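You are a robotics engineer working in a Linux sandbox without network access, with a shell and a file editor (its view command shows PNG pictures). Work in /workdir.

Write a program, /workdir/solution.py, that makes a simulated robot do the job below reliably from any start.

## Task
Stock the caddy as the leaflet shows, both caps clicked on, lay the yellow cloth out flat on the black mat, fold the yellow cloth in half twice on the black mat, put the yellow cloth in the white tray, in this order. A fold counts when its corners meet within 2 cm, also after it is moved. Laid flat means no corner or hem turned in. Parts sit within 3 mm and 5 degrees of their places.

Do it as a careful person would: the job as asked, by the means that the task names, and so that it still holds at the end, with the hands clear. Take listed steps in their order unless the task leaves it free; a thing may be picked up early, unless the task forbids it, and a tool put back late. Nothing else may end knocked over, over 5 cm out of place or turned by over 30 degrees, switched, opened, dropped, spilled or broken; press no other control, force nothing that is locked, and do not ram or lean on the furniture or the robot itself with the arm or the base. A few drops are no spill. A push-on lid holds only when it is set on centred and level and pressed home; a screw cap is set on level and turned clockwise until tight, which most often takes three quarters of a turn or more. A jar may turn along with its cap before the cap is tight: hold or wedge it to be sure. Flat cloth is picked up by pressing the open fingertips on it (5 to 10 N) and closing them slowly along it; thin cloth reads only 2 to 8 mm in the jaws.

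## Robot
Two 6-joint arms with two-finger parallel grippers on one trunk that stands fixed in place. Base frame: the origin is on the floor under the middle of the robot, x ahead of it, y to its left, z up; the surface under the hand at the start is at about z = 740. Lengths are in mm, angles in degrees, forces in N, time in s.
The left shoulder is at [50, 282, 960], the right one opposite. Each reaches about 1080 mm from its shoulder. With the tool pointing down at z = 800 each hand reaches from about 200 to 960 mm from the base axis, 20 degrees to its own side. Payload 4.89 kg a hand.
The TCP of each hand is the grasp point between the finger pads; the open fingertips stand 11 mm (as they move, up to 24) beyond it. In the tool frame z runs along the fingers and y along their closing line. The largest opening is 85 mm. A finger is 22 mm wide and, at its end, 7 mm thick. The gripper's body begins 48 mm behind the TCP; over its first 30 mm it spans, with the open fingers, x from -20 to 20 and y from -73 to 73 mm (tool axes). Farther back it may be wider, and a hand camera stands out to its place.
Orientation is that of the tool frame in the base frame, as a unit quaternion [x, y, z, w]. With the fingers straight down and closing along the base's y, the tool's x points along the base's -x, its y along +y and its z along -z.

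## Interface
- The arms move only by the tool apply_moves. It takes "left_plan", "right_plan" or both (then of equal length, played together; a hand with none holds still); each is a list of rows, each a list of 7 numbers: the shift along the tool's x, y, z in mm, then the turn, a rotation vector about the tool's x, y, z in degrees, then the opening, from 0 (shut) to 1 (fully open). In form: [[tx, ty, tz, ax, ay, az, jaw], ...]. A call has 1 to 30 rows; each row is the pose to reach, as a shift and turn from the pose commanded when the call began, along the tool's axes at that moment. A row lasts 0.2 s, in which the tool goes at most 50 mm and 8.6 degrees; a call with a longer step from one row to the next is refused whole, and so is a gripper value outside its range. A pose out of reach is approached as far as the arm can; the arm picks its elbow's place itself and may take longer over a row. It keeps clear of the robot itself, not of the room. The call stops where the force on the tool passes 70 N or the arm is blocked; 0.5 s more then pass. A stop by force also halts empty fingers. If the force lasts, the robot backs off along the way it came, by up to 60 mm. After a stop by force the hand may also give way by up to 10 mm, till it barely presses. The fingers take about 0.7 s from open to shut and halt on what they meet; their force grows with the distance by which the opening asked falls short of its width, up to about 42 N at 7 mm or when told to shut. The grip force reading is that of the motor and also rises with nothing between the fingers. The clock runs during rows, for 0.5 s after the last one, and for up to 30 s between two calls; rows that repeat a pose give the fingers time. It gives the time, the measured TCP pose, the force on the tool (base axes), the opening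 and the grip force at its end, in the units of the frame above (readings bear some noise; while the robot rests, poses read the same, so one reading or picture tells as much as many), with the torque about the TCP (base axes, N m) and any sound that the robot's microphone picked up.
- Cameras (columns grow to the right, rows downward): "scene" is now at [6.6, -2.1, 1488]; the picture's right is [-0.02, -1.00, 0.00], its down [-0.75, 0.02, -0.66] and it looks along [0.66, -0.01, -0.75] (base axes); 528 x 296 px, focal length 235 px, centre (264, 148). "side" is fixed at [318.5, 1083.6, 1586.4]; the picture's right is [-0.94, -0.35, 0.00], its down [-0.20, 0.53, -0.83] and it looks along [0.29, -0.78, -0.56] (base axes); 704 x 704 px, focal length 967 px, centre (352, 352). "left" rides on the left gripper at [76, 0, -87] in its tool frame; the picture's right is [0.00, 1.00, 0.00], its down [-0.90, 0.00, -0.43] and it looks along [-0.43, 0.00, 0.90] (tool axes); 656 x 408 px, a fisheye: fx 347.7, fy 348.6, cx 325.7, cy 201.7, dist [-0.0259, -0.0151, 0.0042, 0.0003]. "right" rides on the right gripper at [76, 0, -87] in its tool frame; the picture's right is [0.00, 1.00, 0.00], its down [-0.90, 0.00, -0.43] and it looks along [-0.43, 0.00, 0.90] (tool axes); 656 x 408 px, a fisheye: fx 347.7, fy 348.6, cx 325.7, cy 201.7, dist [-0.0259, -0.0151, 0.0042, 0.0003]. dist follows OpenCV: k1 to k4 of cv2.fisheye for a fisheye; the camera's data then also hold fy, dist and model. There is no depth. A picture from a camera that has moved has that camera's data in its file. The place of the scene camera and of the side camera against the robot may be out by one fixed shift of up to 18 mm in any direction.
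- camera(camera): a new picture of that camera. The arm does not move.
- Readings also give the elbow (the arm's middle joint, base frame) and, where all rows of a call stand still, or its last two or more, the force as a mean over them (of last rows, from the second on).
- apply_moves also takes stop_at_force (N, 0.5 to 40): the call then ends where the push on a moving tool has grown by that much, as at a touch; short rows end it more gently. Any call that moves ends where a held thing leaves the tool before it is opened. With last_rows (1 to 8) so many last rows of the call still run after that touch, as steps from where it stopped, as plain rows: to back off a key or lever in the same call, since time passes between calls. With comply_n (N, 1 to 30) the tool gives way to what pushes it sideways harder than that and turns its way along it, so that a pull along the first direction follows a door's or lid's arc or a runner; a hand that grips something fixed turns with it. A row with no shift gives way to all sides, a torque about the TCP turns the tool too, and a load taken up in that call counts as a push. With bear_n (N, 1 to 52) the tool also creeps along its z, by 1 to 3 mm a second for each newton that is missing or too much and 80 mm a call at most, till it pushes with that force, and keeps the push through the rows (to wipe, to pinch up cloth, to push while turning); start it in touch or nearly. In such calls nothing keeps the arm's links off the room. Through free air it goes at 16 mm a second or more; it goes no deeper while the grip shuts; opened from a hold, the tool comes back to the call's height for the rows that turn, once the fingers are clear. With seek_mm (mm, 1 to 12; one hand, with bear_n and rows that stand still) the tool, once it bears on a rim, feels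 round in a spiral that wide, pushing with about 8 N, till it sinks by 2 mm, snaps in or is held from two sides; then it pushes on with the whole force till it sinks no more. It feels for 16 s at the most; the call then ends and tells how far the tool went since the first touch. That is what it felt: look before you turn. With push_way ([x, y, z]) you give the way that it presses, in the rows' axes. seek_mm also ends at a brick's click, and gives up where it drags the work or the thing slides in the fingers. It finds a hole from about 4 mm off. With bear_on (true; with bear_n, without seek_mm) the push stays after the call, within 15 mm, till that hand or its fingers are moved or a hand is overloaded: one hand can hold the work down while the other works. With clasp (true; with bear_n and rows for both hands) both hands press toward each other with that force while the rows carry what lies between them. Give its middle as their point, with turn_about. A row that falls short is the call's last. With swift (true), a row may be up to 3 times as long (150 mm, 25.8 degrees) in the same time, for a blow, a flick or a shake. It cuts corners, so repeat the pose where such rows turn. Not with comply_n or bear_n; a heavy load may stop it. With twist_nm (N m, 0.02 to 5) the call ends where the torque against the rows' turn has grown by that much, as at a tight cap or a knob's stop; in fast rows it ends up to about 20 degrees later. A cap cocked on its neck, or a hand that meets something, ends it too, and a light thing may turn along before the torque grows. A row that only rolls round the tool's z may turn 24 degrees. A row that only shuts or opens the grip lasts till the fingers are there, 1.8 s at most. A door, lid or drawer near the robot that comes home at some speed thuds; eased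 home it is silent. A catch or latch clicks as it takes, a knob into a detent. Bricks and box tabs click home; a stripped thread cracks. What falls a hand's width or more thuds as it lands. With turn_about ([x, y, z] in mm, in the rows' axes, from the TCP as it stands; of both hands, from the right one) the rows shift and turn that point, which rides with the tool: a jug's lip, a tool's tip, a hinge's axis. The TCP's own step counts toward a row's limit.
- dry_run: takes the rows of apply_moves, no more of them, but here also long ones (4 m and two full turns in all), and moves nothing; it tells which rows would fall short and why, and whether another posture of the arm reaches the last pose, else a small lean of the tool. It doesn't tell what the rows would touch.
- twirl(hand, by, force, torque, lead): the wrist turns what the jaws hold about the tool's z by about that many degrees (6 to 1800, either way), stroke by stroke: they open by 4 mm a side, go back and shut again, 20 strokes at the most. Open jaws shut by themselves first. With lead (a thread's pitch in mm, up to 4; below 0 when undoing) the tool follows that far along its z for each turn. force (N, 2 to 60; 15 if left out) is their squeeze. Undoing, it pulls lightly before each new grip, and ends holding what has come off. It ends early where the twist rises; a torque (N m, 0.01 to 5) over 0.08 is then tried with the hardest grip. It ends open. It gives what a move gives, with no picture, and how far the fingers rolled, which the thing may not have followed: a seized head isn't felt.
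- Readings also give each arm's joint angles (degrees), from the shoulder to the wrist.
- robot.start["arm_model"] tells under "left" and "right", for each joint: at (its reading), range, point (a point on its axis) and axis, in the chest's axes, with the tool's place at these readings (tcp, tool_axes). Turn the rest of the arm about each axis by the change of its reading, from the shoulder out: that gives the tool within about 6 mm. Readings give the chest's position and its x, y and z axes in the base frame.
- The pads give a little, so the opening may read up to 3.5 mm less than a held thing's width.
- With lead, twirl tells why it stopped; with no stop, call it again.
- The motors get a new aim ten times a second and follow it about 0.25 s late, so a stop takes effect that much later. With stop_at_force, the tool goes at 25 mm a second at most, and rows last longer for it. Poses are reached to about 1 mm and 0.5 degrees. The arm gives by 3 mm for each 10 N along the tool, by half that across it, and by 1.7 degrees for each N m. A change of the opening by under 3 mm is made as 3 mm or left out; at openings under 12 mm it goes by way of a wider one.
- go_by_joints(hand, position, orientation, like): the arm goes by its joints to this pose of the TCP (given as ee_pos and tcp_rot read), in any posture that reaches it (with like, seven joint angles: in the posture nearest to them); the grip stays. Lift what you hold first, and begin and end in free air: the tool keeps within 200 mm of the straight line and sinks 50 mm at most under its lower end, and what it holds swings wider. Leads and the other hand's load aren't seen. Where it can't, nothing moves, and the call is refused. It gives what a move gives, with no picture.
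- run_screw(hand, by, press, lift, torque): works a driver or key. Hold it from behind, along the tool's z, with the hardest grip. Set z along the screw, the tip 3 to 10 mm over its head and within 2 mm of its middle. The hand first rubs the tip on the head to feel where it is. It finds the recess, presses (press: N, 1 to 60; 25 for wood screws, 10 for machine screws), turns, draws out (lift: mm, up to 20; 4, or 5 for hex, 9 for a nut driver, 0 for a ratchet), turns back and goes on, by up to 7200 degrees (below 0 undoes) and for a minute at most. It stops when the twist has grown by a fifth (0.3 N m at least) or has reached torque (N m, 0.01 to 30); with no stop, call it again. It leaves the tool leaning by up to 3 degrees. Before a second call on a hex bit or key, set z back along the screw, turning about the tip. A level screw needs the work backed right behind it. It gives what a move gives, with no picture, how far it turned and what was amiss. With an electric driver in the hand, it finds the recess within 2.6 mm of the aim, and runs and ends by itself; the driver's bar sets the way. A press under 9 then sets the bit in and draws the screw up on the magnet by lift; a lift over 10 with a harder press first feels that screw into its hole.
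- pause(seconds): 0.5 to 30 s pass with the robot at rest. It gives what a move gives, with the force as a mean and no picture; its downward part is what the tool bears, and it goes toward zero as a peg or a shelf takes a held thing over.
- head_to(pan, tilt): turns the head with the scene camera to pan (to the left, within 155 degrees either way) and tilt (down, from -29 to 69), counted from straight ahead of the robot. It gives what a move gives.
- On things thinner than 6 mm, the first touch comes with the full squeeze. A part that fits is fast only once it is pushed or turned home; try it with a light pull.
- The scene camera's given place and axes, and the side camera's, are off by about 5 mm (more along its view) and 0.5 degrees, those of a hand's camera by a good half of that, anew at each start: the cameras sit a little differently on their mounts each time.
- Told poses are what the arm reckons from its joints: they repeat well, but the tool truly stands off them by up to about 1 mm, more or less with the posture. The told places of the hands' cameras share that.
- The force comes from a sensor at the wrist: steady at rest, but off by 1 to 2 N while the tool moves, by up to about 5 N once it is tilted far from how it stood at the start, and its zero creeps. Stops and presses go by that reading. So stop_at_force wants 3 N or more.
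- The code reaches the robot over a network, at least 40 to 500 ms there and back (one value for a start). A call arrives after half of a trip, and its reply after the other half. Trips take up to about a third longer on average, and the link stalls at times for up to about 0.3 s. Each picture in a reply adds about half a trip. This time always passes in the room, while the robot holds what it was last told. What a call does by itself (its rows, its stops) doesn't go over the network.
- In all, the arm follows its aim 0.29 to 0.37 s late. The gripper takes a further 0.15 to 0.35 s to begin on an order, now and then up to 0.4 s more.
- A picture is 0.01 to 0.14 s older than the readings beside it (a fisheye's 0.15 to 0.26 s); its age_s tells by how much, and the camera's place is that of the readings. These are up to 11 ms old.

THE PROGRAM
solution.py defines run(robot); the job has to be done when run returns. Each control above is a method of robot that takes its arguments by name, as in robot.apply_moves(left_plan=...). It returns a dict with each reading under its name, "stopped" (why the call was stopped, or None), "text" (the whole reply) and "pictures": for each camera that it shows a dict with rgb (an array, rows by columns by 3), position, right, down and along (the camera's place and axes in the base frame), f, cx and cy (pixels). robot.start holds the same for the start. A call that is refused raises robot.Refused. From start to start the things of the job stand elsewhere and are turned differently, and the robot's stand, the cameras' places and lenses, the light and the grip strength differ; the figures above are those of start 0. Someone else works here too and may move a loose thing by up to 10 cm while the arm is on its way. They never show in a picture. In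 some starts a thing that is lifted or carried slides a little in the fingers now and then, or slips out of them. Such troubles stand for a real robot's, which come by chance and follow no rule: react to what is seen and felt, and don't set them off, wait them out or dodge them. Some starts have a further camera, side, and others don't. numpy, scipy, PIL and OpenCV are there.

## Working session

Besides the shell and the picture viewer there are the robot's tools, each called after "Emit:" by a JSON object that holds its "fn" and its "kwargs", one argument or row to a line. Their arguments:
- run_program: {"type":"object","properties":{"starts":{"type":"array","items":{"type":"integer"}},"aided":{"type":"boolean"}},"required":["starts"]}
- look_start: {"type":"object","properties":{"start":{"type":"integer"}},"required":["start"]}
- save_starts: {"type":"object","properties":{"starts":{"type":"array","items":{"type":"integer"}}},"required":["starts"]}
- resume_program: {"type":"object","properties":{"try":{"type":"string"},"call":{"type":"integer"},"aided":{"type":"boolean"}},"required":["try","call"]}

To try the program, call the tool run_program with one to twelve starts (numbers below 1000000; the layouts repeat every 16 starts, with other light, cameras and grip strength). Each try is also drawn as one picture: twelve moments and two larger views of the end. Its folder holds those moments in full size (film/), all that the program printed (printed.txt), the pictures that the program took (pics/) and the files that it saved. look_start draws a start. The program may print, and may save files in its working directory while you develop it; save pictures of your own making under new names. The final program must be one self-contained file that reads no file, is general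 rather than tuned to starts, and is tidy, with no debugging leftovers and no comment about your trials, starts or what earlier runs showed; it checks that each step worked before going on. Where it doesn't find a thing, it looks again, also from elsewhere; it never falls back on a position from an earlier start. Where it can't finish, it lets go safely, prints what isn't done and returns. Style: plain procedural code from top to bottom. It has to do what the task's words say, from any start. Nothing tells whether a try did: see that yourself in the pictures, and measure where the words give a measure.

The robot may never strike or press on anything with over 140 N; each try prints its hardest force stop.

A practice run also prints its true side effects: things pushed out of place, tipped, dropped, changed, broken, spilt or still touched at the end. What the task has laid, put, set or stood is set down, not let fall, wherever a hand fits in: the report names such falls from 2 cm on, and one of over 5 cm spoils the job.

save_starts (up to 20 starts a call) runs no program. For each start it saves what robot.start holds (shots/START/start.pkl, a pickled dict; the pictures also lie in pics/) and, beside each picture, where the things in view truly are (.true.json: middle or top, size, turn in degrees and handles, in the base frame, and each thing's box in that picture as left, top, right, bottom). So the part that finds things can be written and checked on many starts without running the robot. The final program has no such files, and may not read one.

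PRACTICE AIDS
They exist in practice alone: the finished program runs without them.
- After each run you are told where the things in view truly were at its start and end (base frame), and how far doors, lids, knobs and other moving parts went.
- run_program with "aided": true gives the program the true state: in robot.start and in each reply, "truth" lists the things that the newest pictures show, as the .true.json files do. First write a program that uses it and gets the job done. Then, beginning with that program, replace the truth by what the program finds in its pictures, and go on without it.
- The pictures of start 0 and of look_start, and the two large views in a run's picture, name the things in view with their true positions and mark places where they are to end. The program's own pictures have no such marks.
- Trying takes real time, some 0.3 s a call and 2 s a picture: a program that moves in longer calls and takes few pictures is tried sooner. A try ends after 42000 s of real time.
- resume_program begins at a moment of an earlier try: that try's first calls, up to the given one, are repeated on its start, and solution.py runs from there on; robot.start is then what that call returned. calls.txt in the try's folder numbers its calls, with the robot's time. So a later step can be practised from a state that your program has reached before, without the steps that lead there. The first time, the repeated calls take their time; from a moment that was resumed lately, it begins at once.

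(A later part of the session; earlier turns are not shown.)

```bash
cd /workdir && cp solution_118.py solution.py && rm -rf src_old10 && cp -r src src_old10 && cp src_old9/g_handle.py src_old9/j_fold.py src/ && cat src/a_head.py src/b_motion.py src/f_outline.py
```

```text
"""Stock the cleaning caddy, then lay the yellow cloth flat, fold it twice and put it in the tray."""
import cv2
import numpy as np
from scipy.optimize import least_squares
from scipy.spatial.transform import Rotation

TABLE = 740.0
MAT = 742.0
UP = np.array([0.0, 0.0, 1.0])
HANDS = ("left", "right")
SIDE = {"left": 1, "right": -1}
ARM_BASE = {hand: np.array([60.0, 420.0 * side]) for hand, side in SIDE.items()}
WRIST_OFFSET = 133.0
FULL = 85.0  # widest opening of the jaws
CAMERA = np.array([76.0, 0.0, -87.0])  # place of a hand's camera in its tool frame

now = {}    # the latest readings
asked = {}  # the opening last asked of each hand, mm
mount = {}  # how each hand's camera sits off its told place: shift in mm, turn in degrees
neutral = {}  # the mat's colour in each hand's camera, which all other colours are judged against


class Stuck(Exception):
    """A step of the job can't be finished."""


# ---------------------------------------------------------------- geometry

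def unit(v):
    v = np.asarray(v, float)
    return v / np.maximum(np.linalg.norm(v, axis=-1, keepdims=True), 1e-9)


def length(v):
    return np.linalg.norm(v, axis=-1)


def heading(v):
    return np.degrees(np.arctan2(v[1], v[0]))


def toward(angle):
    a = np.radians(angle)
    return np.stack([np.cos(a), np.sin(a)], -1)


def wrap(angle, period=360):
    return (angle + period / 2) % period - period / 2


def at(xy, z):
    """Points with the given plan position at height z."""
    xy = np.asarray(xy, float)[..., :2]
    return np.concatenate([xy, np.broadcast_to(z, xy.shape[:-1])[..., None]], -1)


def turn(rotvec):
    return Rotation.from_rotvec(np.array(rotvec, float), degrees=True).as_matrix()


def rotvec(matrix):
    return Rotation.from_matrix(matrix).as_rotvec(degrees=True)


def swing(a, b):
    """The shortest turn that takes direction a to direction b."""
    axis = np.cross(a, b)
    return turn(unit(axis) * np.degrees(np.arctan2(length(axis), np.dot(a, b))))


def down(yaw, pitch=0.0):
    """Tool pointing down. Its camera looks toward yaw, and a negative pitch leans the fingers that way."""
    return turn(UP * yaw) @ turn([0, pitch, 0]) @ np.diag([-1.0, 1.0, -1.0])


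def middle_yaw(hand, place):
    """The yaw at which the wrist is in the middle of its range when the tool points down at this place."""
    out = np.asarray(place)[:2] - ARM_BASE[hand]
    return heading(out) + SIDE[hand] * np.degrees(np.arcsin(min(1, WRIST_OFFSET / length(out))))


def lean_and_yaw(hand, place, axes):
    lean = swing(-UP, axes[:, 2])
    middle = middle_yaw(hand, place)
    return np.r_[rotvec(lean), middle + wrap(heading(-(lean.T @ axes)[:, 0]) - middle)]


def overreach(hand, place, pointing=-UP):
    """By how much a place of the TCP, with the fingers pointing this way, is out of reach."""
    return length(place - 265 * (pointing + UP) - at(ARM_BASE[hand], 670)) - 912


def tip(opening):
    """How far the fingertips stand beyond the TCP."""
    return np.sqrt(57.15 ** 2 - (opening / 2 - 5.8) ** 2) - 32.8


def ramp(value, zero, one):
    return np.clip((value - zero) / (one - zero), 0, 1)


# ---------------------------------------------------------------- moving

def pose(hand, readings=now):
    return np.array(readings[hand + "_ee_pos"], float), Rotation.from_quat(readings[hand + "_tcp_rot"]).as_matrix()


def note(reply):
    now.clear()
    now.update(reply)


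def fell_short(reply):
    return any("approached as far" in key for key in reply)


def as_rows(path, place, axes):
    return [[*map(float, (p - place) @ axes), *map(float, rotvec(axes.T @ a)), float(w / FULL)] for p, a, w in path]


def play(robot, paths, **options):
    """Run one path of (place, axes, opening) a hand. True if it ran to its end."""
    for first in range(0, len(next(iter(paths.values()))), 30):
        plans = {hand + "_plan": as_rows(path[first:first + 30], *(path[first - 1][:2] if first else pose(hand)))
                 for hand, path in paths.items()}
        asked.update({hand: path[:first + 30][-1][2] for hand, path in paths.items()})
        note(robot.apply_moves(**plans, **options))
        if now["stopped"] or fell_short(now):
            return False
    return True


def go_through(robot, ways, step=45, ease=1, settle=0, **options):
    """Take each hand through its list of goals (place, axes, opening); what is None or left out stays as it is."""
    knots, openings = {}, dict(asked)
    for hand, goals in ways.items():
        state = [*pose(hand), asked[hand]]
        knots[hand] = []
        for goal in [(), *goals]:
            state = [old if new is None else new for old, new in zip(state, (*goal, None, None, None))]
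            knots[hand].append(np.r_[state[0], lean_and_yaw(hand, *state[:2])])
        openings[hand] = state[2]
    spans = np.diff(list(knots.values()), axis=1)
    rows = np.maximum(length(spans[..., :3]) / step, (length(spans[..., 3:6]) + np.abs(spans[..., 6])) / 8.2).max(0)
    times = np.r_[0, np.cumsum(rows + 1e-6)]
    count = int(np.ceil(times[-1]))
    ticks = times[-1] * np.r_[np.cumsum(np.convolve(np.ones(count) / count, np.ones(ease) / ease)), np.ones(settle)]
    paths = {}
    for hand in ways:
        states = np.transpose([np.interp(ticks, times, column) for column in np.transpose(knots[hand])])
        paths[hand] = [(v[:3], turn(v[3:6]) @ down(v[6]), openings[hand]) for v in states]
    return play(robot, paths, **options)


def go_all(robot, goals, **options):
    return go_through(robot, {hand: [goal] for hand, goal in goals.items()}, **options)


def go(robot, hand, place=None, axes=None, opening=None, **options):
    return go_all(robot, {hand: (place, axes, opening)}, **options)


def shift(robot, hand, by, **options):
    return go(robot, hand, pose(hand)[0] + by, **options)


def rise(robot, hands, z, **options):
    low = {hand: (at(pose(hand)[0], z),) for hand in hands if pose(hand)[0][2] < z - 3}
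    return not low or go_all(robot, low, **options)


def jaws(robot, hands, opening):
    return play(robot, {hand: [(*pose(hand), opening)] for hand in hands})


def park(robot, hands):
    rise(robot, hands, 900)
    go_all(robot, {hand: ([430, 440 * SIDE[hand], 1000], down(0), FULL) for hand in hands})



# ---------------------------------------------------------------- seeing the cloth

CLOTH = 290.0  # the length of its sides


def left_of(v):
    return np.stack([-v[..., 1], v[..., 0]], -1)


def area_of(outline):
    return cv2.contourArea(np.float32(outline), True)


def depth_in(outline, point):
    """How far a point lies inside an outline; negative outside."""
    return cv2.pointPolygonTest(np.float32(outline), (float(point[0]), float(point[1])), True)


def trace_outline(views, low, high, z=MAT + 2):
    """The cloth's outline in plan, anticlockwise with a point every 2 mm, and whether all of it was in view."""
    grid = at(plan_grid(low, high, 1.5), z)
    seen = sum(shown(view, grid) for view in views)
    weights = [shown(view, grid) * unit(view["position"] - grid)[..., 2] ** 16 for view in views]
    yellow = sum(w * colour_at(view, "yellow", grid) for w, view in zip(weights, views)) / (sum(weights) + 1e-12)
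    blobs = cv2.findContours(np.uint8(cv2.GaussianBlur(yellow, (0, 0), 0.7).T > 0.5), cv2.RETR_EXTERNAL, cv2.CHAIN_APPROX_NONE)[0]
    cells = max(blobs, key=cv2.contourArea)[:, 0] if blobs else None
    if cells is None or cv2.contourArea(cells) < 900:
        return None, False
    whole = (cv2.erode(np.uint8(seen > 0.5), np.ones((7, 7)))[tuple(cells.T)] == 0).sum() < 4
    points = np.mean([np.roll(grid[tuple(cells.T)][:, :2], k, 0) for k in (-1, 0, 1)], 0)
    points = points if area_of(points) > 0 else points[::-1]
    along = np.r_[0, np.cumsum(length(np.diff(points, axis=0)))]
    return np.transpose([np.interp(np.arange(0, along[-1], 2), along, column) for column in points.T]), whole


def see_cloth(robot, mat, hand="right"):
    """The cloth's outline, from as many views as it takes to see all of it."""
    views, outline = [], None
    for x, y, pitch in ((-170, 50 * SIDE[hand], 5), (-10, 70 * SIDE[hand], 0), (50, -330, -12), (-170, -330, 5), (-60, 150, -10)):
        if hand == "right" or y > -200:
            rise(robot, [hand], 900)
            views.append(look_from(robot, hand, at(on_mat(mat, x, y), 1170), 0, pitch))
            outline, whole = trace_outline(views, mat[0][:2] - [330, 600], mat[0][:2] + [560, 450])
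            if whole and len(views) > 1:
                break
    if outline is None:
        raise Stuck("the yellow cloth was not found")
    trace("outline", len(views), whole, area_of(outline) / CLOTH ** 2, in_mat(mat, outline).min(0), in_mat(mat, outline).max(0))
    keep("outline", (views, outline))
    return outline


def corners_of(outline):
    """The outline's sharp corners: their index, place, the ways of the sides before and after, and their angle."""
    before, after = np.roll(outline, 18, 0) - outline, np.roll(outline, -18, 0) - outline
    angles = (heading(before.T) - heading(after.T)) % 360
    sharpest = angles <= np.min([np.roll(angles, k) for k in range(-12, 13)], 0)
    corners = []
    for i in np.flatnonzero(sharpest & (angles < 128)):
        sides = [outline[(i + way * np.arange(6, 31)) % len(outline)] for way in (-1, 1)]
        back, ahead = (unit(side[-8:].mean(0) - side[:8].mean(0)) for side in sides)
        corners.append(dict(index=i, place=outline[i], back=back, ahead=ahead, angle=(heading(back) - heading(ahead)) % 360))
    return corners


def stretch_of(outline, first, last):
    return outline[np.arange(first, first + (last - first) % len(outline) + 1) % len(outline)]


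def quad_of(outline):
    """The corners, anticlockwise, of the four-sided figure whose sides best follow the outline."""
    corners = cv2.boxPoints(cv2.minAreaRect(np.float32(outline))).astype(float)
    corners = corners if area_of(corners) > 0 else corners[::-1]
    ends = [length(outline - corner).argmin() for corner in corners]
    lines = []
    for k in range(4):
        side = stretch_of(outline, ends[k], ends[(k + 1) % 4])
        if len(side) < 20:
            return corners
        way, point = cv2.fitLine(np.float32(side[4:-4]), cv2.DIST_HUBER, 0, 0.01, 0.01).reshape(2, 2)
        lines.append(np.r_[left_of(way), -left_of(way) @ point])
    meets = np.cross(np.roll(lines, 1, 0), lines)
    return meets[:, :2] / meets[:, 2:] if np.abs(meets[:, 2]).min() > 0.5 else corners


def quad_toward(outline, way):
    """The outline's four corners, anticlockwise, beginning with the two that lie farthest back along a way."""
    quad = quad_of(outline)
    return np.roll(quad, -((quad + np.roll(quad, -1, 0)) @ way).argmin(), 0)


def sides_of(quad):
    return length(np.roll(quad, -1, 0) - quad)


def turned_in(outline):
    """How far the worst corner or hem falls short of the outline's four-sided figure."""
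    quad = quad_of(outline)
    hems = np.linspace(quad, np.roll(quad, -1, 0), 21)[4:-4].reshape(-1, 2)
    trace("flat?", area_of(outline) / CLOTH ** 2, sides_of(quad), max(-depth_in(outline, p) for p in hems), np.array([-depth_in(outline, p) for p in quad]))
    return max(-depth_in(outline, point) for point in [*quad, *hems])


def on_the_mat(mat, outline):
    return outside_box(in_mat(mat, outline), *MAT_HALF).max() < -3


def lies_flat(outline, leeway=12):
    """Whether the whole cloth is spread out, with no corner or hem turned in. A tip that curls up looks a little short."""
    return turned_in(outline) < leeway and area_of(outline) > 0.96 * CLOTH ** 2 and sides_of(quad_of(outline)).min() > CLOTH - leeway


def lies_folded(outline, folds):
    """Whether the outline is that of the cloth folded in half so often. Layers that are askew make it too large."""
    quad = quad_of(outline)
    halves = CLOTH / 2 + 3
    surplus = np.sort(sides_of(quad)) - [halves, halves, *[CLOTH if folds == 1 else halves] * 2]
    ragged = max(abs(depth_in(quad, point)) for point in outline)
    blunt = max(-depth_in(outline, corner) for corner in quad)
    trace("folded?", folds, surplus, ragged, blunt)
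    return -20 < surplus.min() and surplus.max() < 18 and ragged < 16 and blunt < 20


def still_there(view, outline, place):
    """Whether the cloth near a place still lies as the outline has it."""
    spots = plan_grid(place[:2] - 70, place[:2] + 71, 10).reshape(-1, 2)
    depths = np.array([depth_in(outline, spot) for spot in spots])
    telling = (np.abs(depths) > 12) & (shown(view, at(spots, MAT)) > 0.9)
    agree = ((colour_at(view, "yellow", at(spots, MAT)) > 0.4) == (depths > 0))[telling]
    trace("still there", agree.mean(), len(agree))
    return agree.sum() >= 0.8 * len(agree)
```

```bash
cd /workdir && cat src/g_handle.py src/h_edge.py
```

```text
# ---------------------------------------------------------------- handling the cloth

TRAY_HALF = 102.5
TRAY_RIM = 764.0
BITE = 42.0  # how much cloth a pinch gathers into the jaws


def tray_pattern(xy):
    out = outside_box(xy, TRAY_HALF, TRAY_HALF)
    return np.where((out > -30) & (out < 12), -np.sign(out), 0)


def tray_in(views, near):
    """The middle of the tray's rim and its axes, or None if the views don't show it near that place."""
    spot, yaw, score = match_plan(views, "white", TRAY_RIM, near - 280, near + 280, tray_pattern, 170, range(-44, 46, 2), 3)
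    trace("tray", spot, yaw, score)
    return (at(spot, TRAY_RIM), turn(UP * yaw)) if score > 0.5 else None


def find_tray(robot, mat):
    for x, y in ((-70, -365), (-130, -440), (20, -300)):
        spot = on_mat(mat, x, y)
        for _ in range(2):
            rise(robot, ["right"], 900)
            tray = tray_in([look_from(robot, "right", at(spot, 1120), 0, 22)], spot)
            if tray is None:
                break
            if length(tray[0][:2] - spot) < 50:
                return tray
            spot = tray[0][:2]
    raise Stuck("the white tray was not found")


def off_caddy(room, points):
    return outside_box(in_mat(room["caddy"], points), *CADDY_HALF)


def awkwardness(room, hand, points):
    """How far points lie out of a hand's reach, off the table or too near to what stands on it."""
    x, y = in_mat(room["mat"], points).T
    off_rim = np.abs(outside_box(in_mat(room["tray"], points), TRAY_HALF, TRAY_HALF))
    limits = [overreach(hand, at(points, 840)), -MAT_HALF[0] + 12 - x, x - np.where(y > -330, 220, 300), -480 - y,
              4 * (30 - off_rim), 4 * (60 - off_caddy(room, points))]
    return np.maximum(limits, 0).sum(0)


def fingertips(hand):
    place, axes = pose(hand)
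    return place + axes[:, 2] * tip(0)


def tips_at(point, yaw, lean=(0.0, 0.0)):
    """The pose with the shut fingertips at a point and the hand leaning toward lean, whose length is in degrees."""
    axes = turn(at(left_of(np.asarray(lean, float)), 0)) @ down(yaw)
    return point - axes[:, 2] * tip(0), axes


def grip_at(room, anchor, outward, liked=50):
    """A way to set the fingers on the cloth: the inner one at anchor, the outer one outward of it, and the yaw."""
    yaw = liked + wrap(heading(outward) + 90 - liked, 180)
    room_for_camera = [off_caddy(room, anchor + 20 * outward + side * CAMERA[0] * toward(yaw)) for side in (-1, 1)]
    return anchor, outward, yaw + 180 * (room_for_camera[0] < min(35, room_for_camera[1]))


def stance(grip, opening, z, drop):
    """The goal that has the inner fingertip over the grip's anchor at height z, and the outer one lower by drop."""
    anchor, outward, yaw = grip
    axes = tips_at(np.zeros(3), yaw, outward * np.degrees(drop / max(opening + 7, 23)))[1]
    return at(anchor, z) - axes[:, 2] * tip(opening) + axes[:, 1] * np.sign(axes[:2, 1] @ outward) * opening / 2, axes, opening


def hover(robot, grips, opening, drop):
    """Bring the fingers down to just over the cloth. True if nothing was in the way."""
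    high = 900 if any(length(pose(hand)[0][:2] - grip[0]) > 90 for hand, grip in grips.items()) else 830
    rise(robot, grips, high)
    ways = {hand: [stance(grip, opening, z, drop) for z in (high - 25, high - 35, MAT + 50)] for hand, grip in grips.items()}
    if not go_through(robot, ways, settle=1):
        return False
    go_all(robot, {hand: stance(grip, opening, MAT + 12, drop) for hand, grip in grips.items()}, step=5, stop_at_force=6)
    return all(pose(hand)[0][2] - tip(opening) < MAT + 18 for hand in grips)


def press_cloth(robot, hands, force):
    """Bear on the cloth till the fingertips have flattened it and sink no further."""
    for rows in (9, 4, 4, 4, 4):
        before = {hand: pose(hand)[0][2] for hand in hands}
        play(robot, {hand: [(*pose(hand), asked[hand])] * rows for hand in hands}, bear_n=force)
        if all(before[hand] - pose(hand)[0][2] < 0.6 and now[hand + "_force"][2] > force / 2 for hand in hands):
            break


def work_fingers(robot, grips, openings, drop):
    """Press the fingers on the cloth and take them through these openings, while the inner ones stay in their places."""
    first = openings[0]
    press_cloth(robot, grips, 7)
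    levels = {hand: pose(hand)[0][2] - stance(grip, first, 0, drop)[0][2] for hand, grip in grips.items()}
    trace("levels", np.array(list(levels.values())) - MAT)
    play(robot, {hand: [stance(grip, opening, levels[hand], drop) for opening in openings] for hand, grip in grips.items()}, bear_n=7)


def has_cloth(hand):
    return asked[hand] == 0 and now[hand + "_width"] > 0.1


def pinch(robot, outline, grips, drop=0.5):
    """Gather the cloth outward of each anchor into the jaws. True if all hands then hold it."""
    todo, opening = grips, BITE
    for _ in range(2):
        if not hover(robot, todo, opening, drop):
            return False
        if todo is grips and not all(still_there(look(robot, hand), outline, grip[0]) for hand, grip in grips.items()):
            return False
        work_fingers(robot, todo, [*np.linspace(opening, 12, int(opening / 6)), 0, 0, 0, 0], drop)
        go_all(robot, {hand: (pose(hand)[0] + 12 * UP,) for hand in todo}, step=5)
        keep("shot", [look(robot, hand) for hand in todo])
        todo = {hand: (anchor - 8 * outward, outward, yaw) for hand, (anchor, outward, yaw) in todo.items() if not has_cloth(hand)}
        opening += 12
        if not todo:
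            break
    return all(has_cloth(hand) for hand in grips)


def lift_off(robot, hands, z=830):
    """Raise open hands clear of the cloth. Cloth that drops off a finger stops the move, which is then taken up again."""
    for _ in range(3):
        if rise(robot, hands, z, step=20):
            break


def through(stations):
    """The way of each hand through stations that give the goals of all."""
    return {hand: [station[hand] for station in stations] for hand in stations[0]}


def carry(robot, ways, **options):
    """Take the cloth through way points. True if the hands got there and still hold it."""
    return go_through(robot, ways, **options) and all(has_cloth(hand) for hand in ways)


def leave_cloth(robot, mat, hands):
    """Bring whatever cloth these hands may hold down to the table, open them and lift them clear."""
    shut = [hand for hand in hands if asked[hand] == 0]
    if shut:
        over_table = {hand: pose(hand)[0] + mat[1][:, 0] * max(0, -195 - in_mat(mat, fingertips(hand))[0]) for hand in shut}
        go_all(robot, {hand: (at(place, min(place[2], 860)),) for hand, place in over_table.items()}, ease=2)
        go_all(robot, {hand: (at(place, min(place[2], 790)),) for hand, place in over_table.items()}, step=5, stop_at_force=5)
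        jaws(robot, shut, 50)
    lift_off(robot, hands, 900)


# ---------------------------------------------------------------- taking the cloth at the table's edge
# A pinch from above would crease the hems and could miss a layer, so the jaws take all layers by their faces.

TABLE_EDGE = -MAT_HALF[0] - 10  # in the mat's frame
OVERHANG = 22.0
TILT = 35.0  # how far the hands lean toward the robot to get under it
SCOOP = (-34, -26, -16, -5, 11), (-4, -5, -9, -7, 1)  # the lower fingertip's way up past the edge: its z and its x
TOW_POINT = 46.0  # how far inside its leading side the cloth is pressed when it is towed


def side_by_side(middle, yaw, lean, span=100.0):
    """Poses of both hands back to back, with their fingertips either side of a point, leaning back from yaw."""
    left = at(toward(yaw + 90), 0)
    poses = {}
    for hand, side in SIDE.items():
        axes = turn(-lean * left) @ tips_at(middle, yaw - 90 * side, max(16 - span / 10, -6) * side * left[:2])[1]
        poses[hand] = middle + span / 2 * side * left - axes[:, 2] * tip(0), axes
    return poses


def cramped(poses):
    """Whether a wrist would come too near to its own shoulder."""
    return any(length((place - 265 * axes[:, 2])[:2] - ARM_BASE[hand]) < 292 for hand, (place, axes) in poses.items())


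def lane_of(mat):
    """The stretch of the table's edge, in the mat's frame, at which the cloth is taken."""
    roomy = [y for y in range(-70, 131, 5)
             if not cramped(side_by_side(at(on_mat(mat, TABLE_EDGE - OVERHANG, y), MAT), heading(mat[1][:, 0]), TILT))]
    if not roomy:
        raise Stuck("there is no room for the hands at the table's edge")
    return roomy[0], min(roomy[-1], roomy[0] + 80)


def tow(robot, outline, tracks, opening=66.0, holder=None):
    """Press the fingertips on the cloth and slide it, all its layers as one, through each hand's places and yaws."""
    grips = {hand: (place - opening / 2 * toward(yaw + 90), toward(yaw + 90), yaw) for hand, ((place, yaw), *_) in tracks.items()}
    *_, hand = tracks
    if not (hover(robot, grips, opening, 0) and still_there(look(robot, hand), outline, grips[hand][0])):
        return False
    press_cloth(robot, grips, 6 if holder else 10)
    ways = {hand: [(at(place, pose(hand)[0][2] - 1.5 * bool(holder)), down(yaw)) for place, yaw in track] for hand, track in tracks.items()}
    if not holder:
        return go_through(robot, ways, step=14, settle=1, bear_n=10)
    ways[holder] = [(pose(holder)[0] + at(place - tracks[hand][0][0], 0),) for place, _ in tracks[hand]]
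    return go_through(robot, ways, step=14, settle=1)


def tow_to_edge(robot, room, outline, quad):
    """Turn the quad's first side toward the robot and bring it over the table's edge. True if the hands got there.

    Limp cloth follows only where it is pressed: the open cloth at both near corners, the folded strip at both ends.
    """
    mat, (width, extent) = room["mat"], sides_of(quad)[:2]
    first = heading(quad[0] - quad[1]) - 90
    by, reach = wrap(heading(mat[1][:, 0]) - first), extent / 2 - TOW_POINT
    if width > 220:
        spots, drift = {"left": (-reach, 100, 0), "right": (-reach, -100, 0)}, 0
    elif extent > 220:
        spots, drift = {"left": (-reach, 0, 0), "right": (reach, 0, 180)}, -by
    else:
        spots, drift = {"right": (-reach, 0, 0)}, by
    x, y = in_mat(mat, quad.mean(0))
    back, aside = x - (TABLE_EDGE - OVERHANG + extent / 2), np.clip(y + drift, *room["lane"]) - y
    course = [(on_mat(mat, x - back * t ** 2, y + aside * t * (2 - t)), first + by * t) for t in np.linspace(0, 1, 10)]
    return tow(robot, outline, {hand: [(middle + ahead * toward(yaw) + left * toward(yaw + 90), yaw + twist) for middle, yaw in course]
                                for hand, (ahead, left, twist) in spots.items()})


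def take_by_faces(robot, mat, poses, thick=False, outline=None):
    """Get a finger of each hand under the overhang, raise it and shut the jaws on it. True if all hands then hold it.

    The poses have the shut fingertips at the table's edge.
    """
    def lower_tips_at(x, z, opening=80.0, wider=0):
        return {hand: (place + mat[1] @ [x, wider * SIDE[hand], z] + axes @ [0, np.sign(axes[2, 1]) * opening / 2, tip(0) - tip(opening)], axes, opening)
                for hand, (place, axes) in poses.items()}

    def creep(*spots):
        return go_through(robot, through([lower_tips_at(*spot) for spot in spots]), step=5, stop_at_force=6)

    rise(robot, poses, 900)
    if not go_through(robot, through([lower_tips_at(60, 110, wider=40), lower_tips_at(-32, 25)])):
        return False
    if outline is not None and not still_there(look(robot, "right"), outline, poses["right"][0]):
        return False
    if not creep((-28, -20)):
        return False
    creep((-26, -34), (-4, -34))
    keep("shot", [look(robot, hand) for hand in list(poses)[-1:]])
    # The upper fingertips keep close over the cloth, so that its corners can't flop over as they are raised.
    top, clear = (8, 20) if thick else (4, 7)
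    spots = [(np.interp(z, *SCOOP), z, np.clip((clear - z) / np.sin(np.radians(TILT)), 12, 80))
             for z in np.linspace(-34, top, 17)]
    if not play(robot, through([lower_tips_at(*spot) for spot in spots]), stop_at_force=8):
        jaws(robot, poses, 50)
        creep((-32, 25))
        return False
    play(robot, through([lower_tips_at(*spots[-1][:2], opening) for opening in [*np.arange(spots[-1][2] - 7, 12, -7), 0, 0, 0, 0, 0]]))
    keep("shot", [look(robot, hand) for hand in list(poses)[-1:]])
    return all(has_cloth(hand) for hand in poses)


def take_side(robot, mat, outline):
    """Take the side that overhangs the table's edge with both hands, next to its corners."""
    x, y = in_mat(mat, outline).T
    right, left = np.sort(y[np.abs(x - TABLE_EDGE - 5) < 5])[[0, -1]]
    folded = left - right < 220
    inset, span = (21, 100) if folded else (13, left - right - 26)
    poses = side_by_side(at(on_mat(mat, TABLE_EDGE, left - inset - span / 2), MAT), heading(mat[1][:, 0]), TILT, span)
    return take_by_faces(robot, mat, poses, folded, outline)


def side_to_take(mat, outline):
    """The cloth's corners, beginning with the side to take: the near one, or the left one if a fresh fold lies near."""
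    quad = quad_toward(outline, mat[1][:2, 0])
    width, extent = sides_of(quad)[:2]
    fresh_fold = extent < 220 and (width > 220 or in_mat(mat, quad[0])[0] > TABLE_EDGE + 60)
    return np.roll(quad, 1, 0) if fresh_fold else quad


def take_at_edge(robot, room, outline):
    """Bring a side of the cloth over the table's edge and take it. Gives where the cloth's corners lay, or None."""
    mat = room["mat"]
    quad = side_to_take(mat, outline)
    width, extent = sides_of(quad).reshape(2, 2).mean(0)
    for _ in range(5):
        # An overhang droops and a creased hem stands up, so the corners of that side are reckoned from the other two.
        quad[:2] = quad[:1:-1] + (extent if extent < 220 else CLOTH + 5) * unit(quad[:2].sum(0) - quad[2:].sum(0))
        overhang = TABLE_EDGE - in_mat(mat, quad[:2])[:, 0]
        trace("edge", overhang, in_mat(mat, quad[:2].mean(0))[1], room["lane"])
        if overhang.min() < OVERHANG - 9 or overhang.max() > OVERHANG + 12:
            if not tow_to_edge(robot, room, outline, quad):
                break
        elif take_side(robot, mat, outline):
            return quad
        outline = stand_back(robot, mat)
        quad = quad_toward(outline, mat[1][:2, 0])
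        if abs(sides_of(quad)[2] - width) > 20:
            break
    return None
```

```bash
cd /workdir && cat src/i_spread.py src/j_fold.py src/x_main.py src/z_debug.py
```

```text
# ---------------------------------------------------------------- laying the cloth out

HANG = 320.0  # the height over the mat at which the cloth hangs clear of it
SLACK = 16.0
DIAGONAL = 368.0  # hands that can be farther apart than this hold opposite corners
BACK_TO_BACK = (-90, 90)  # the yaws of the hands with their cameras outward


def inward_at(outline, point):
    inward = unit(outline[length(outline - point) < 70].mean(0) - point)
    return inward if depth_in(outline, point + 40 * inward) > 8 else unit(outline.mean(0) - point)


def middle_of_hem(outline, tries):
    """A point well away from the corners, on a side that leads to a square one. It is another side at each try."""
    corners = sorted(corners_of(outline), key=lambda corner: abs(corner["angle"] - 90))
    start, way = corners[(tries - 1) // 4 % len(corners)]["index"] if corners else 0, (-1) ** tries
    steps = [(corner["index"] - start) * way % len(outline) for corner in corners]
    return outline[(start + way * min([130] + [step for step in steps if step > 40]) // 2) % len(outline)]


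def take_anywhere(robot, room, outline, tries):
    """Take the top layer with the right hand, clear of the corners, which a pinch would crease for good."""
    inward = np.array([inward_at(outline, point) for point in outline])
    awkward = awkwardness(room, "right", outline + 18 * inward)
    wanted = middle_of_hem(outline, tries) if tries else outline[(length(outline - outline.mean(0)) - 3 * awkward).argmax()]
    best = (length(outline - wanted) + 10 * awkward).argmin()
    trace("anywhere", in_mat(room["mat"], outline[best]), awkward[best])
    if awkward[best] > 25:
        return False
    # A fold that stands up can be taken without pressing on what lies under it. Folds stand higher toward the middle.
    places = [{"right": grip_at(room, outline[best] + depth * inward[best], -inward[best])} for depth in (64, 82, 100, 56)]
    for grips in places[:3]:
        if not (hover(robot, grips, 48, 0) and still_there(look(robot, "right"), outline, outline[best])):
            return False
        jaws(robot, grips, 0)
        shift(robot, "right", 12 * UP, step=5)
        keep("shot", [look(robot, "right")])
        if has_cloth("right"):
            return True
        jaws(robot, grips, 48)
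    return pinch(robot, outline, places[3], 0.3)


def tip_near(outline, point):
    """The outline's tip near a point, the way inward from it, and how far it strays from a plain square corner."""
    near = [corner["place"] for corner in corners_of(outline) if length(corner["place"] - point) < 30]
    point = min(near or [point], key=lambda place: length(place - point))
    around = outline[length(outline - point) < 40] - point
    inward = unit(around.mean(0))
    return point, inward, np.abs(np.abs(around @ left_of(inward)) - around @ inward - 3).max() / np.sqrt(2)


def farthest_tip(outline, held, ahead):
    return tip_near(outline, outline[length(outline - held).argmax()])


def hindmost_tip(outline, held, ahead):
    return tip_near(outline, outline[(outline @ ahead + np.maximum(length(outline - held) - CLOTH, 0)).argmin()])


def open_hem(outline, held, ahead):
    """The straightest stretch that faces the robot, off the farthest tip: its middle, the way inward, and how far it bends."""
    around = np.array([np.roll(outline, -k, 0) for k in range(-16, 17)])
    inward = left_of(unit(around[-1] - around[0]))
    bend = np.abs(((around - outline) * inward).sum(-1)).max(0)
    apart = length(outline - held)
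    limits = [50 * (0.45 - inward @ ahead), 215 - apart, apart - 335, 70 - length(outline - outline[apart.argmax()])]
    flaw = 5 * bend + np.maximum(limits, 0).sum(0)
    best = (flaw - 2 * inward @ ahead).argmin()
    return outline[best], inward[best], flaw[best]


def take_trailing(robot, room, hand, holder, find, leeway, yaw):
    """Tow a spot that trails behind the holder over the table's edge and take it there. True if the hand then holds it."""
    mat, held, ahead = room["mat"], fingertips(holder)[:2], room["mat"][1][:2, 0]
    go(robot, hand, opening=FULL, settle=1)
    view = look_from(robot, hand, at(on_mat(mat, -120, room["lane"][0] + 30 + 30 * SIDE[hand]), 1100), 0, 15)
    outline, _ = trace_outline([view], mat[0][:2] - [300, 330], mat[0][:2] + [200, 300])
    keep("outline", ([view], outline))
    if outline is None:
        return False
    point, inward, flaw = find(outline, held, ahead)
    first, by, y = heading(inward), wrap(heading(ahead) - heading(inward)), in_mat(mat, point)[1]
    trace("tip", in_mat(mat, point), length(point - held), by, flaw)
    if flaw > leeway or abs(by) > 70 or length(point - held) < 165 or awkwardness(room, hand, point + 40 * inward) > 8:
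        return False
    edge = on_mat(mat, TABLE_EDGE, np.clip(y, *room["lane"]))
    track = list(zip(np.linspace(point + 40 * inward, edge + (40 - OVERHANG) * ahead, 4), np.linspace(first, first + by, 4)))
    return (tow(robot, outline, {hand: track}, 20, holder)
            and take_by_faces(robot, mat, {hand: tips_at(at(edge, MAT), heading(ahead) + yaw, -TILT * ahead)}, True))


def lay_train(robot, room, hand, yaw, x):
    """Let the cloth hang from one hand and drag it across the mat as far as x, so that it trails out toward the robot."""
    mat, y, side = room["mat"], room["lane"][0] + 26, SIDE[hand]
    near, far = on_mat(mat, -235, y - 85 * side), on_mat(mat, min(x, 870 - mat[0][0]), y + 85 * side)
    lean = -45 * unit(far - ARM_BASE[hand])
    lift = [(at(pose(hand)[0], 930) + at(lean, 0),), tips_at(at(on_mat(mat, 60, y + 76 * side), MAT + 390), -side * yaw, lean),
            tips_at(at(near, MAT + 390), -side * yaw)]
    drag = [tips_at(at((far + near) / 2, MAT + 140), -side * yaw), tips_at(at(far, MAT + 45), -side * 90, lean / 4)]
    return carry(robot, {hand: lift}, step=35, ease=5, settle=2) and carry(robot, {hand: drag}, ease=2)


def take_from_train(robot, room, hand, holder, find, leeway):
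    """With the cloth in the holder alone, get a hold for the other hand at its far end. True if that worked."""
    for misses, (yaw, x) in enumerate(((30, 235), (120, 165), (-30, 235), (160, 130), (75, 235))):
        leave_cloth(robot, room["mat"], [hand])
        park(robot, [hand])
        if not lay_train(robot, room, holder, yaw, x):
            break
        if take_trailing(robot, room, hand, holder, find, leeway + misses, 90):
            return True
    return False


def between_hands(place, span, yaws, x, z, lean=0.0, toe=0.0):
    """Poses of both hands, side by side ahead of a place on the mat, toed in and leaning back."""
    ahead = heading(place[1][:, 0])
    return {hand: tips_at(at(on_mat(place, x, side * span / 2), MAT + z), ahead - side * toe + yaw, -lean * toward(ahead - side * toe))
            for (hand, side), yaw in zip(SIDE.items(), yaws)}


def span_now():
    return length(fingertips("left") - fingertips("right"))


def carry_between(robot, place, span, yaws, stations, **options):
    return carry(robot, through([between_hands(place, span, yaws, *station) for station in stations]), **options)


def hang_between(robot, place, yaws):
    """Lift the cloth by both hands, a little slack, and swing it round till it hangs across a place on the mat."""
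    left, right = fingertips("left"), fingertips("right")
    first, last = heading(left - right), heading(place[1][:, 1])
    ways = {hand: [] for hand in HANDS}
    for share, z in ((0, 70), (0.25, 180), (0.5, 250), (0.75, 300), (1, HANG)):
        middle = (1 - share) * (left + right)[:2] / 2 + share * place[0][:2]
        across = toward(first + share * wrap(last - first)) * (span_now() / 2 - SLACK / 2 * ramp(share, -0.1, 0.25))
        for hand, yaw in zip(HANDS, yaws):
            yaw = (1 - share) * lean_and_yaw(hand, *pose(hand))[3] + share * (last - 90 + yaw)
            ways[hand].append(tips_at(at(middle + SIDE[hand] * across, MAT + z), yaw))
    return carry(robot, ways, step=35, ease=4)


def draw_out(robot, place, yaws):
    """Lift the cloth and part the hands till it is taut. Gives how far apart they are then, or 0 if one has lost it."""
    if not hang_between(robot, place, yaws):
        return 0
    carry_between(robot, place, DIAGONAL + 12, yaws, [(0, HANG)], step=3, stop_at_force=3)
    trace("span", span_now())
    return span_now() * all(has_cloth(hand) for hand in HANDS)


def lay_down(robot, place, span, yaws, toe):
    """Lay the cloth that hangs by two corners down toward the robot, and slip the fingers out from under them."""
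    far = CLOTH / 2
    stations = [(far + 60, 310, 20, toe / 2), (far + 60, 290, 20, toe / 2), (90 - far, 45, 25, toe), (15 - far, 12, TILT, toe)]
    if carry_between(robot, place, span, yaws, stations, ease=3):
        keep("shot", [look(robot, hand) for hand in HANDS])
        jaws(robot, HANDS, 22)
        go_through(robot, {hand: [(pose(hand)[0] - at(back * unit(pose(hand)[1][:2, 2]), -up),) for back, up in ((24, 3), (30, 25))]
                           for hand in HANDS}, step=8)


def take_next_corner(robot, room, hand, holder, yaws, x, askew, leeway):
    """Drag the cloth away from the robot by both hands; then one of them lets go and takes the corner that trails.

    Behind hands that hold the ends of a diagonal two corners trail as one, so the hand then only lets go.
    """
    mat = room["mat"]
    course = at(on_mat(mat, x, room["lane"][0] + 20), MAT), turn(askew * UP) @ mat[1]
    drag = [(-190, 310), (-190, 255), (-60, 90), (115, 60, -askew / 2)]
    span = draw_out(robot, room["middle"], yaws)
    if not (span and carry_between(robot, course, 0.93 * span, yaws, drag, ease=3)):
        return False
    leave_cloth(robot, mat, [hand])
    return span < DIAGONAL and take_trailing(robot, room, hand, holder, hindmost_tip, leeway, -90 * SIDE[hand])


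def open_out(robot, room, leeway):
    """From the right hand's hold on any part of the cloth, get hold of two corners and lay it down by them.

    What trails farthest behind one hand is a corner. What then trails behind both is a neighbour of that corner.
    The first corner may be twisted, so the left hand changes over to the second one's other neighbour.
    After a miss it goes on from the hold that is left.
    """
    for leeway in leeway + np.arange(5):
        if not has_cloth("left") and not (has_cloth("right") and take_from_train(robot, room, "left", "right", farthest_tip, leeway)):
            return
        if not has_cloth("right") and not take_from_train(robot, room, "right", "left", open_hem, leeway):
            return
        if (take_next_corner(robot, room, "right", "left", (0, 0), -45, 0, leeway)
                and take_next_corner(robot, room, "left", "right", (0, 90), -5, -25, leeway)
                and 0 < draw_out(robot, room["middle"], (-90, -90)) < CLOTH):
            lay_down(robot, room["middle"], span_now() - 4, (-90, -90), 45)
            return


def near_hem_is_open(mat, outline):
    quad = quad_toward(outline, mat[1][:2, 0])
    hem = np.linspace(*quad[:2], 20)
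    return area_of(outline) > 0.8 * CLOTH ** 2 and sides_of(quad).min() > CLOTH - 25 and min(depth_in(outline, point) for point in hem) > -10


def spread_cloth(robot, room, outline):
    """Work on the cloth till it lies flat on the mat. Gives its outline."""
    relaid = False
    while not (lies_flat(outline, min(9 + 3 * room["tries"] + 2 * relaid, 20)) and on_the_mat(room["mat"], outline)):
        relaid = not relaid and near_hem_is_open(room["mat"], outline)
        if relaid:
            trace("DO hem")
            if take_at_edge(robot, room, outline) is not None and hang_between(robot, room["middle"], BACK_TO_BACK):
                lay_down(robot, room["middle"], span_now() + SLACK, BACK_TO_BACK, 0)
        elif room["tries"] < 12:
            trace("DO open")
            if take_anywhere(robot, room, outline, room["tries"]):
                open_out(robot, room, 7 + room["tries"])
            room["tries"] += 1
        else:
            raise Stuck("the cloth could not be laid out flat")
        outline = stand_back(robot, room["mat"])
    return outline


def stand_back(robot, mat):
    """Let go of the cloth and see how it lies."""
    leave_cloth(robot, mat, HANDS)
    park(robot, ["left"])
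    return see_cloth(robot, mat)


# ---------------------------------------------------------------- folding and putting away

# Where a corner comes to lie from the left and the right fingertips that let it go: ahead (besides the overhang) and left.
FIRST_LANDING = (9, 11), (1, -9)
SECOND_LANDING = (4, 17), (5, -19)


def corner_at(robot, hand, guess, outward):
    """Where a corner of the cloth lies by now, as the camera of a hand near it shows."""
    outline, _ = trace_outline([look(robot, hand)], guess - 70, guess + 70, MAT + 1)
    if outline is None:
        return guess
    corner = outline[(outline @ outward).argmax()]
    trace("corner", hand, corner, corner - guess)
    return corner if length(corner - guess) < 35 else guess


def fold_in_half(robot, room, outline):
    """One side goes over onto the opposite one. Past the top of the arc, each hand takes aim at its own corner."""
    quad = take_at_edge(robot, room, outline)
    if quad is None:
        return
    way, span = left_of(unit(quad[2] - quad[3])), span_now()
    starts = np.array([fingertips(hand)[:2] for hand in HANDS])
    overhang = TABLE_EDGE - in_mat(room["mat"], quad[:2])[:, :1]
    landing = overhang * way + np.array(FIRST_LANDING if span > 220 else SECOND_LANDING) @ [way, left_of(way)]
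    outward = np.array([side * left_of(way) for side in SIDE.values()])

    def arc(corners, angles):
        ends = corners - landing
        stations = []
        for a in angles:
            left, right = (starts + ends - np.cos(a) * (ends - starts)) / 2
            apart = min(length(left - right), span + 7 * (span > 220))
            middle = (left + right) / 2 if span > 220 else left + apart / 2 * unit(right - left)
            stations.append(side_by_side(at(middle, MAT + 11 + 70 * np.sin(a)), heading(left - right) - 90, np.interp(a, [0.7, 2.6], [TILT, -15]), apart))
        return carry(robot, through(stations), step=25, ease=2, settle=1)

    if arc(quad[:1:-1], np.linspace(0.35, 2.1, 6)):
        corners = np.array([corner_at(robot, *aim) for aim in zip(HANDS, quad[:1:-1], way + outward)])
        if arc(corners, np.linspace(2.45, np.pi, 3)):
            keep("shot", [look(robot, "right")])
            jaws(robot, HANDS, 45)


def over_tray(tray, x, z):
    """Poses of both hands over the tray, leaning toward the robot as their reach needs and their shoulders allow."""
    for lean in (25, 30, 20, 35, 15, 40, 10, 45, 5, 50, 0, 55, 60):
        poses = side_by_side(at(on_mat(tray, x, 0), MAT + z), heading(tray[1][:, 0]), lean)
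        if not cramped(poses) and all(overreach(hand, place, axes[:, 2]) < 0 for hand, (place, axes) in poses.items()):
            return poses
    raise Stuck("the white tray is out of reach")


def hang_over_tray(robot, room):
    """Lift the cloth and bring it over the tray, wherever that is by then. True if it hangs there."""
    mat = room["mat"]
    held = (fingertips("left") + fingertips("right")) / 2
    lift = [side_by_side(held + mat[1] @ [x, 0, z], heading(mat[1][:, 0]), lean) for x, z, lean in ((25, 70, 25), (100, 175, 15))]
    if not carry(robot, through(lift), step=25, ease=3):
        return False
    keep("shot", [look(robot, hand) for hand in HANDS])
    for _ in range(3):
        if not carry(robot, through([over_tray(room["tray"], 30, 185)]), step=25, ease=4, settle=2):
            return False
        before = room["tray"]
        room["tray"] = tray_in([look(robot, hand) for hand in HANDS], before[0][:2]) or before
        if length(room["tray"][0] - before[0]) < 15:
            break
    return True


def put_away(robot, room, outline):
    """Take the folded cloth by its hems, let it hang, and lay it into the tray with its crease first."""
    room["tray"] = find_tray(robot, room["mat"])
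    if take_at_edge(robot, room, outline) is not None and hang_over_tray(robot, room):
        laying = [over_tray(room["tray"], x, z) for x, z in ((74, 160), (74, 120), (8, 82), (-25, 44), (-37, 14))]
        if carry(robot, through(laying), step=15, ease=3):
            jaws(robot, HANDS, 36)
            away = [room["tray"][1] @ [x, 0, z] for x, z in ((-20, 3), (-30, 30), (-10, 90))]
            go_through(robot, {hand: [(pose(hand)[0] + step,) for step in away] for hand in HANDS}, step=10)


def in_tray(tray, outline):
    return outside_box(in_mat(tray, outline), TRAY_HALF, TRAY_HALF).max() < -1


def fold_and_put_away(robot, mat, caddy):
    """Each step is judged by how the cloth lies after it. After a spoilt one the cloth is laid out afresh."""
    lane = lane_of(mat)
    middle = at(on_mat(mat, np.clip(620 - mat[0][0], -60, 45), lane[0] + 20), MAT), mat[1]
    room = dict(mat=mat, caddy=caddy, tray=find_tray(robot, mat), lane=lane, middle=middle, tries=0)
    outline, folds = see_cloth(robot, mat), 0
    for _ in range(24):
        if folds == 0:
            outline = spread_cloth(robot, room, outline)
        trace("DO", ["fold1", "fold2", "tray"][folds])
        if folds < 2:
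            fold_in_half(robot, room, outline)
        else:
            put_away(robot, room, outline)
        outline = stand_back(robot, mat)
        if folds < 2 and lies_folded(outline, folds + 1) and on_the_mat(mat, outline):
            folds += 1
        elif not (folds and lies_folded(outline, folds)):
            folds = 0
        elif in_tray(room["tray"], outline):
            return
    raise Stuck("the cloth could not be folded and put in the tray")


# ---------------------------------------------------------------- the job

def empty_hands(robot, mat):
    """Set down whatever the hands hold and take them clear."""
    if any(holds(name) for name in PARTS):
        spot = on_mat(mat, *FREE_SPOT)
        rise(robot, ["left"], 940)
        go(robot, "left", at(spot, 940))
        come_down(robot, at(spot, MAT + 25), CARRY)
        let_go(robot)
    leave_cloth(robot, mat, [hand for hand in HANDS if has_cloth(hand)])
    park(robot, HANDS)


def run(robot):
    note(robot.start)
    for hand in HANDS:
        asked[hand], mount[hand] = FULL, np.zeros(6)
    mat, undone = None, ["stocking the caddy", "laying out the cloth, folding it and putting it in the tray"]
    try:
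        park(robot, ["right"])
        mat = find_mat(robot, "left")
        caddy = stock_caddy(robot, mat)
        undone.pop(0)
        park(robot, ["left"])
        find_mat(robot, "right")
        fold_and_put_away(robot, mat, caddy)
        print("Done.")
    except (Stuck, robot.Refused) as trouble:
        print("Stopped: %s. Not done: %s." % (trouble, "; ".join(undone)))
    try:
        empty_hands(robot, mat)
    except robot.Refused as trouble:
        print("The hands could not be taken clear:", trouble)


import pickle as _pk, time as _time, sys as _sys
np.set_printoptions(precision=2, suppress=True, linewidth=220)
_log = []
_n = [0]
_C = []
def _w(*a):
    with open('log.txt', 'a') as f: f.write(' '.join('%.2f' % x if isinstance(x, (float, np.floating)) else str(x).replace('\n', '') for x in a) + '\n')
def trace(*a): _w('  #', *a)
def keep(name, obj):
    if name == 'outline' and _C:
        c = np.array(_C[0]['own_corners']); _w('  # TRUE', c.astype(int).tolist(), _C[0]['lies_open'], _C[0]['top_z'], 'CENTRE', *((obj[1].min(0) + obj[1].max(0)) / 2 if obj[1] is not None else (0, 0)), 'gaps', sorted(round(float(length(c[i] - c[j]))) for i in range(4) for j in range(i)))
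    if name == 'outline' and obj[1] is not None:
        views, o = obj; c = (o.min(0) + o.max(0)) / 2; g = at(plan_grid(c - 230, c + 230, 1.0)[:460, :460], MAT + 2)
        w = [shown(v, g) * unit(v['position'] - g)[..., 2] ** 16 + 1e-12 for v in views]
        im = (sum(a[..., None] * sample(v['rgb'], project(v, g)) for a, v in zip(w, views)) / sum(w)[..., None]).astype(np.uint8)
        for p in o[::3]: cv2.circle(im, tuple(np.round(p - c + 230).astype(int)[::-1].tolist()), 0, (255, 0, 0), -1)
        cv2.imwrite('o%03d.png' % _n[0], im[::-1, ::-1, ::-1])
_T0 = _time.time()
LIMIT = 9000
class _Spy:
    def __init__(self, robot): self.r = robot; self.start = robot.start; self.Refused = robot.Refused; self.T = {}
    def __getattr__(self, name):
        f = getattr(self.r, name)
        def call(**k):
            if _time.time() - _T0 > LIMIT: raise Stuck('time')
            t0 = _time.time(); r = f(**k); _n[0] += 1
            fr = _sys._getframe(1); names = []
            while fr and fr.f_code.co_name != 'run': names.append(fr.f_code.co_name); fr = fr.f_back
            who = '/'.join([n for n in names if n not in ('play', 'go_all', 'go', 'look', 'look_from')][:2][::-1])
            if name == 'camera':
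                p = r['pictures'][k['camera']]
                _pk.dump((dict(p, rgb=None), r.get('truth'), {a: b for a, b in now.items() if a not in ('pictures', 'arm_model')}, dict(mount), dict(neutral)), open('%03d_%s.pkl' % (_n[0], k['camera']), 'wb'))
                new = []
                for t in r.get('truth') or []:
                    if t['name'] == 'yellow cloth': _C[:] = [t]; v = (np.array(t['own_corners']).astype(int).tolist(), t['lies_open'], t['top_z'])
                    elif 'tilt' in t: v = ([int(x) for x in t['centre']], t['tilt'])
                    else: continue
                    if self.T.get(t['name']) != v: new.append((t['name'], *v))
                    self.T[t['name']] = v
                _w(_n[0], 'CAM', k['camera'], who, *new)
            elif name != 'dry_run':
                hs = [h for h in HANDS if h + '_plan' in k] or HANDS
                _w(_n[0], who, len(k.get(hs[0] + '_plan', [])), 't%.0f' % r['time_s'], '%.0fs' % (_time.time() - t0),
                   *['%s %s F%s w%s g%.0f' % (h[0], r[h + '_ee_pos'], [round(x) for x in r[h + '_force']], r[h + '_width'], r[h + '_finger_force']) for h in hs],
                   (r['stopped'] or '')[11:75], r.get('heard', ''), *[a[:40] for a in r if 'approached' in a or 'meet' in a])
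            return r
        return call
_run = run
def run(robot):
    t0 = _time.time()
    _run(_Spy(robot))
    _w('real time', _time.time() - t0)
```

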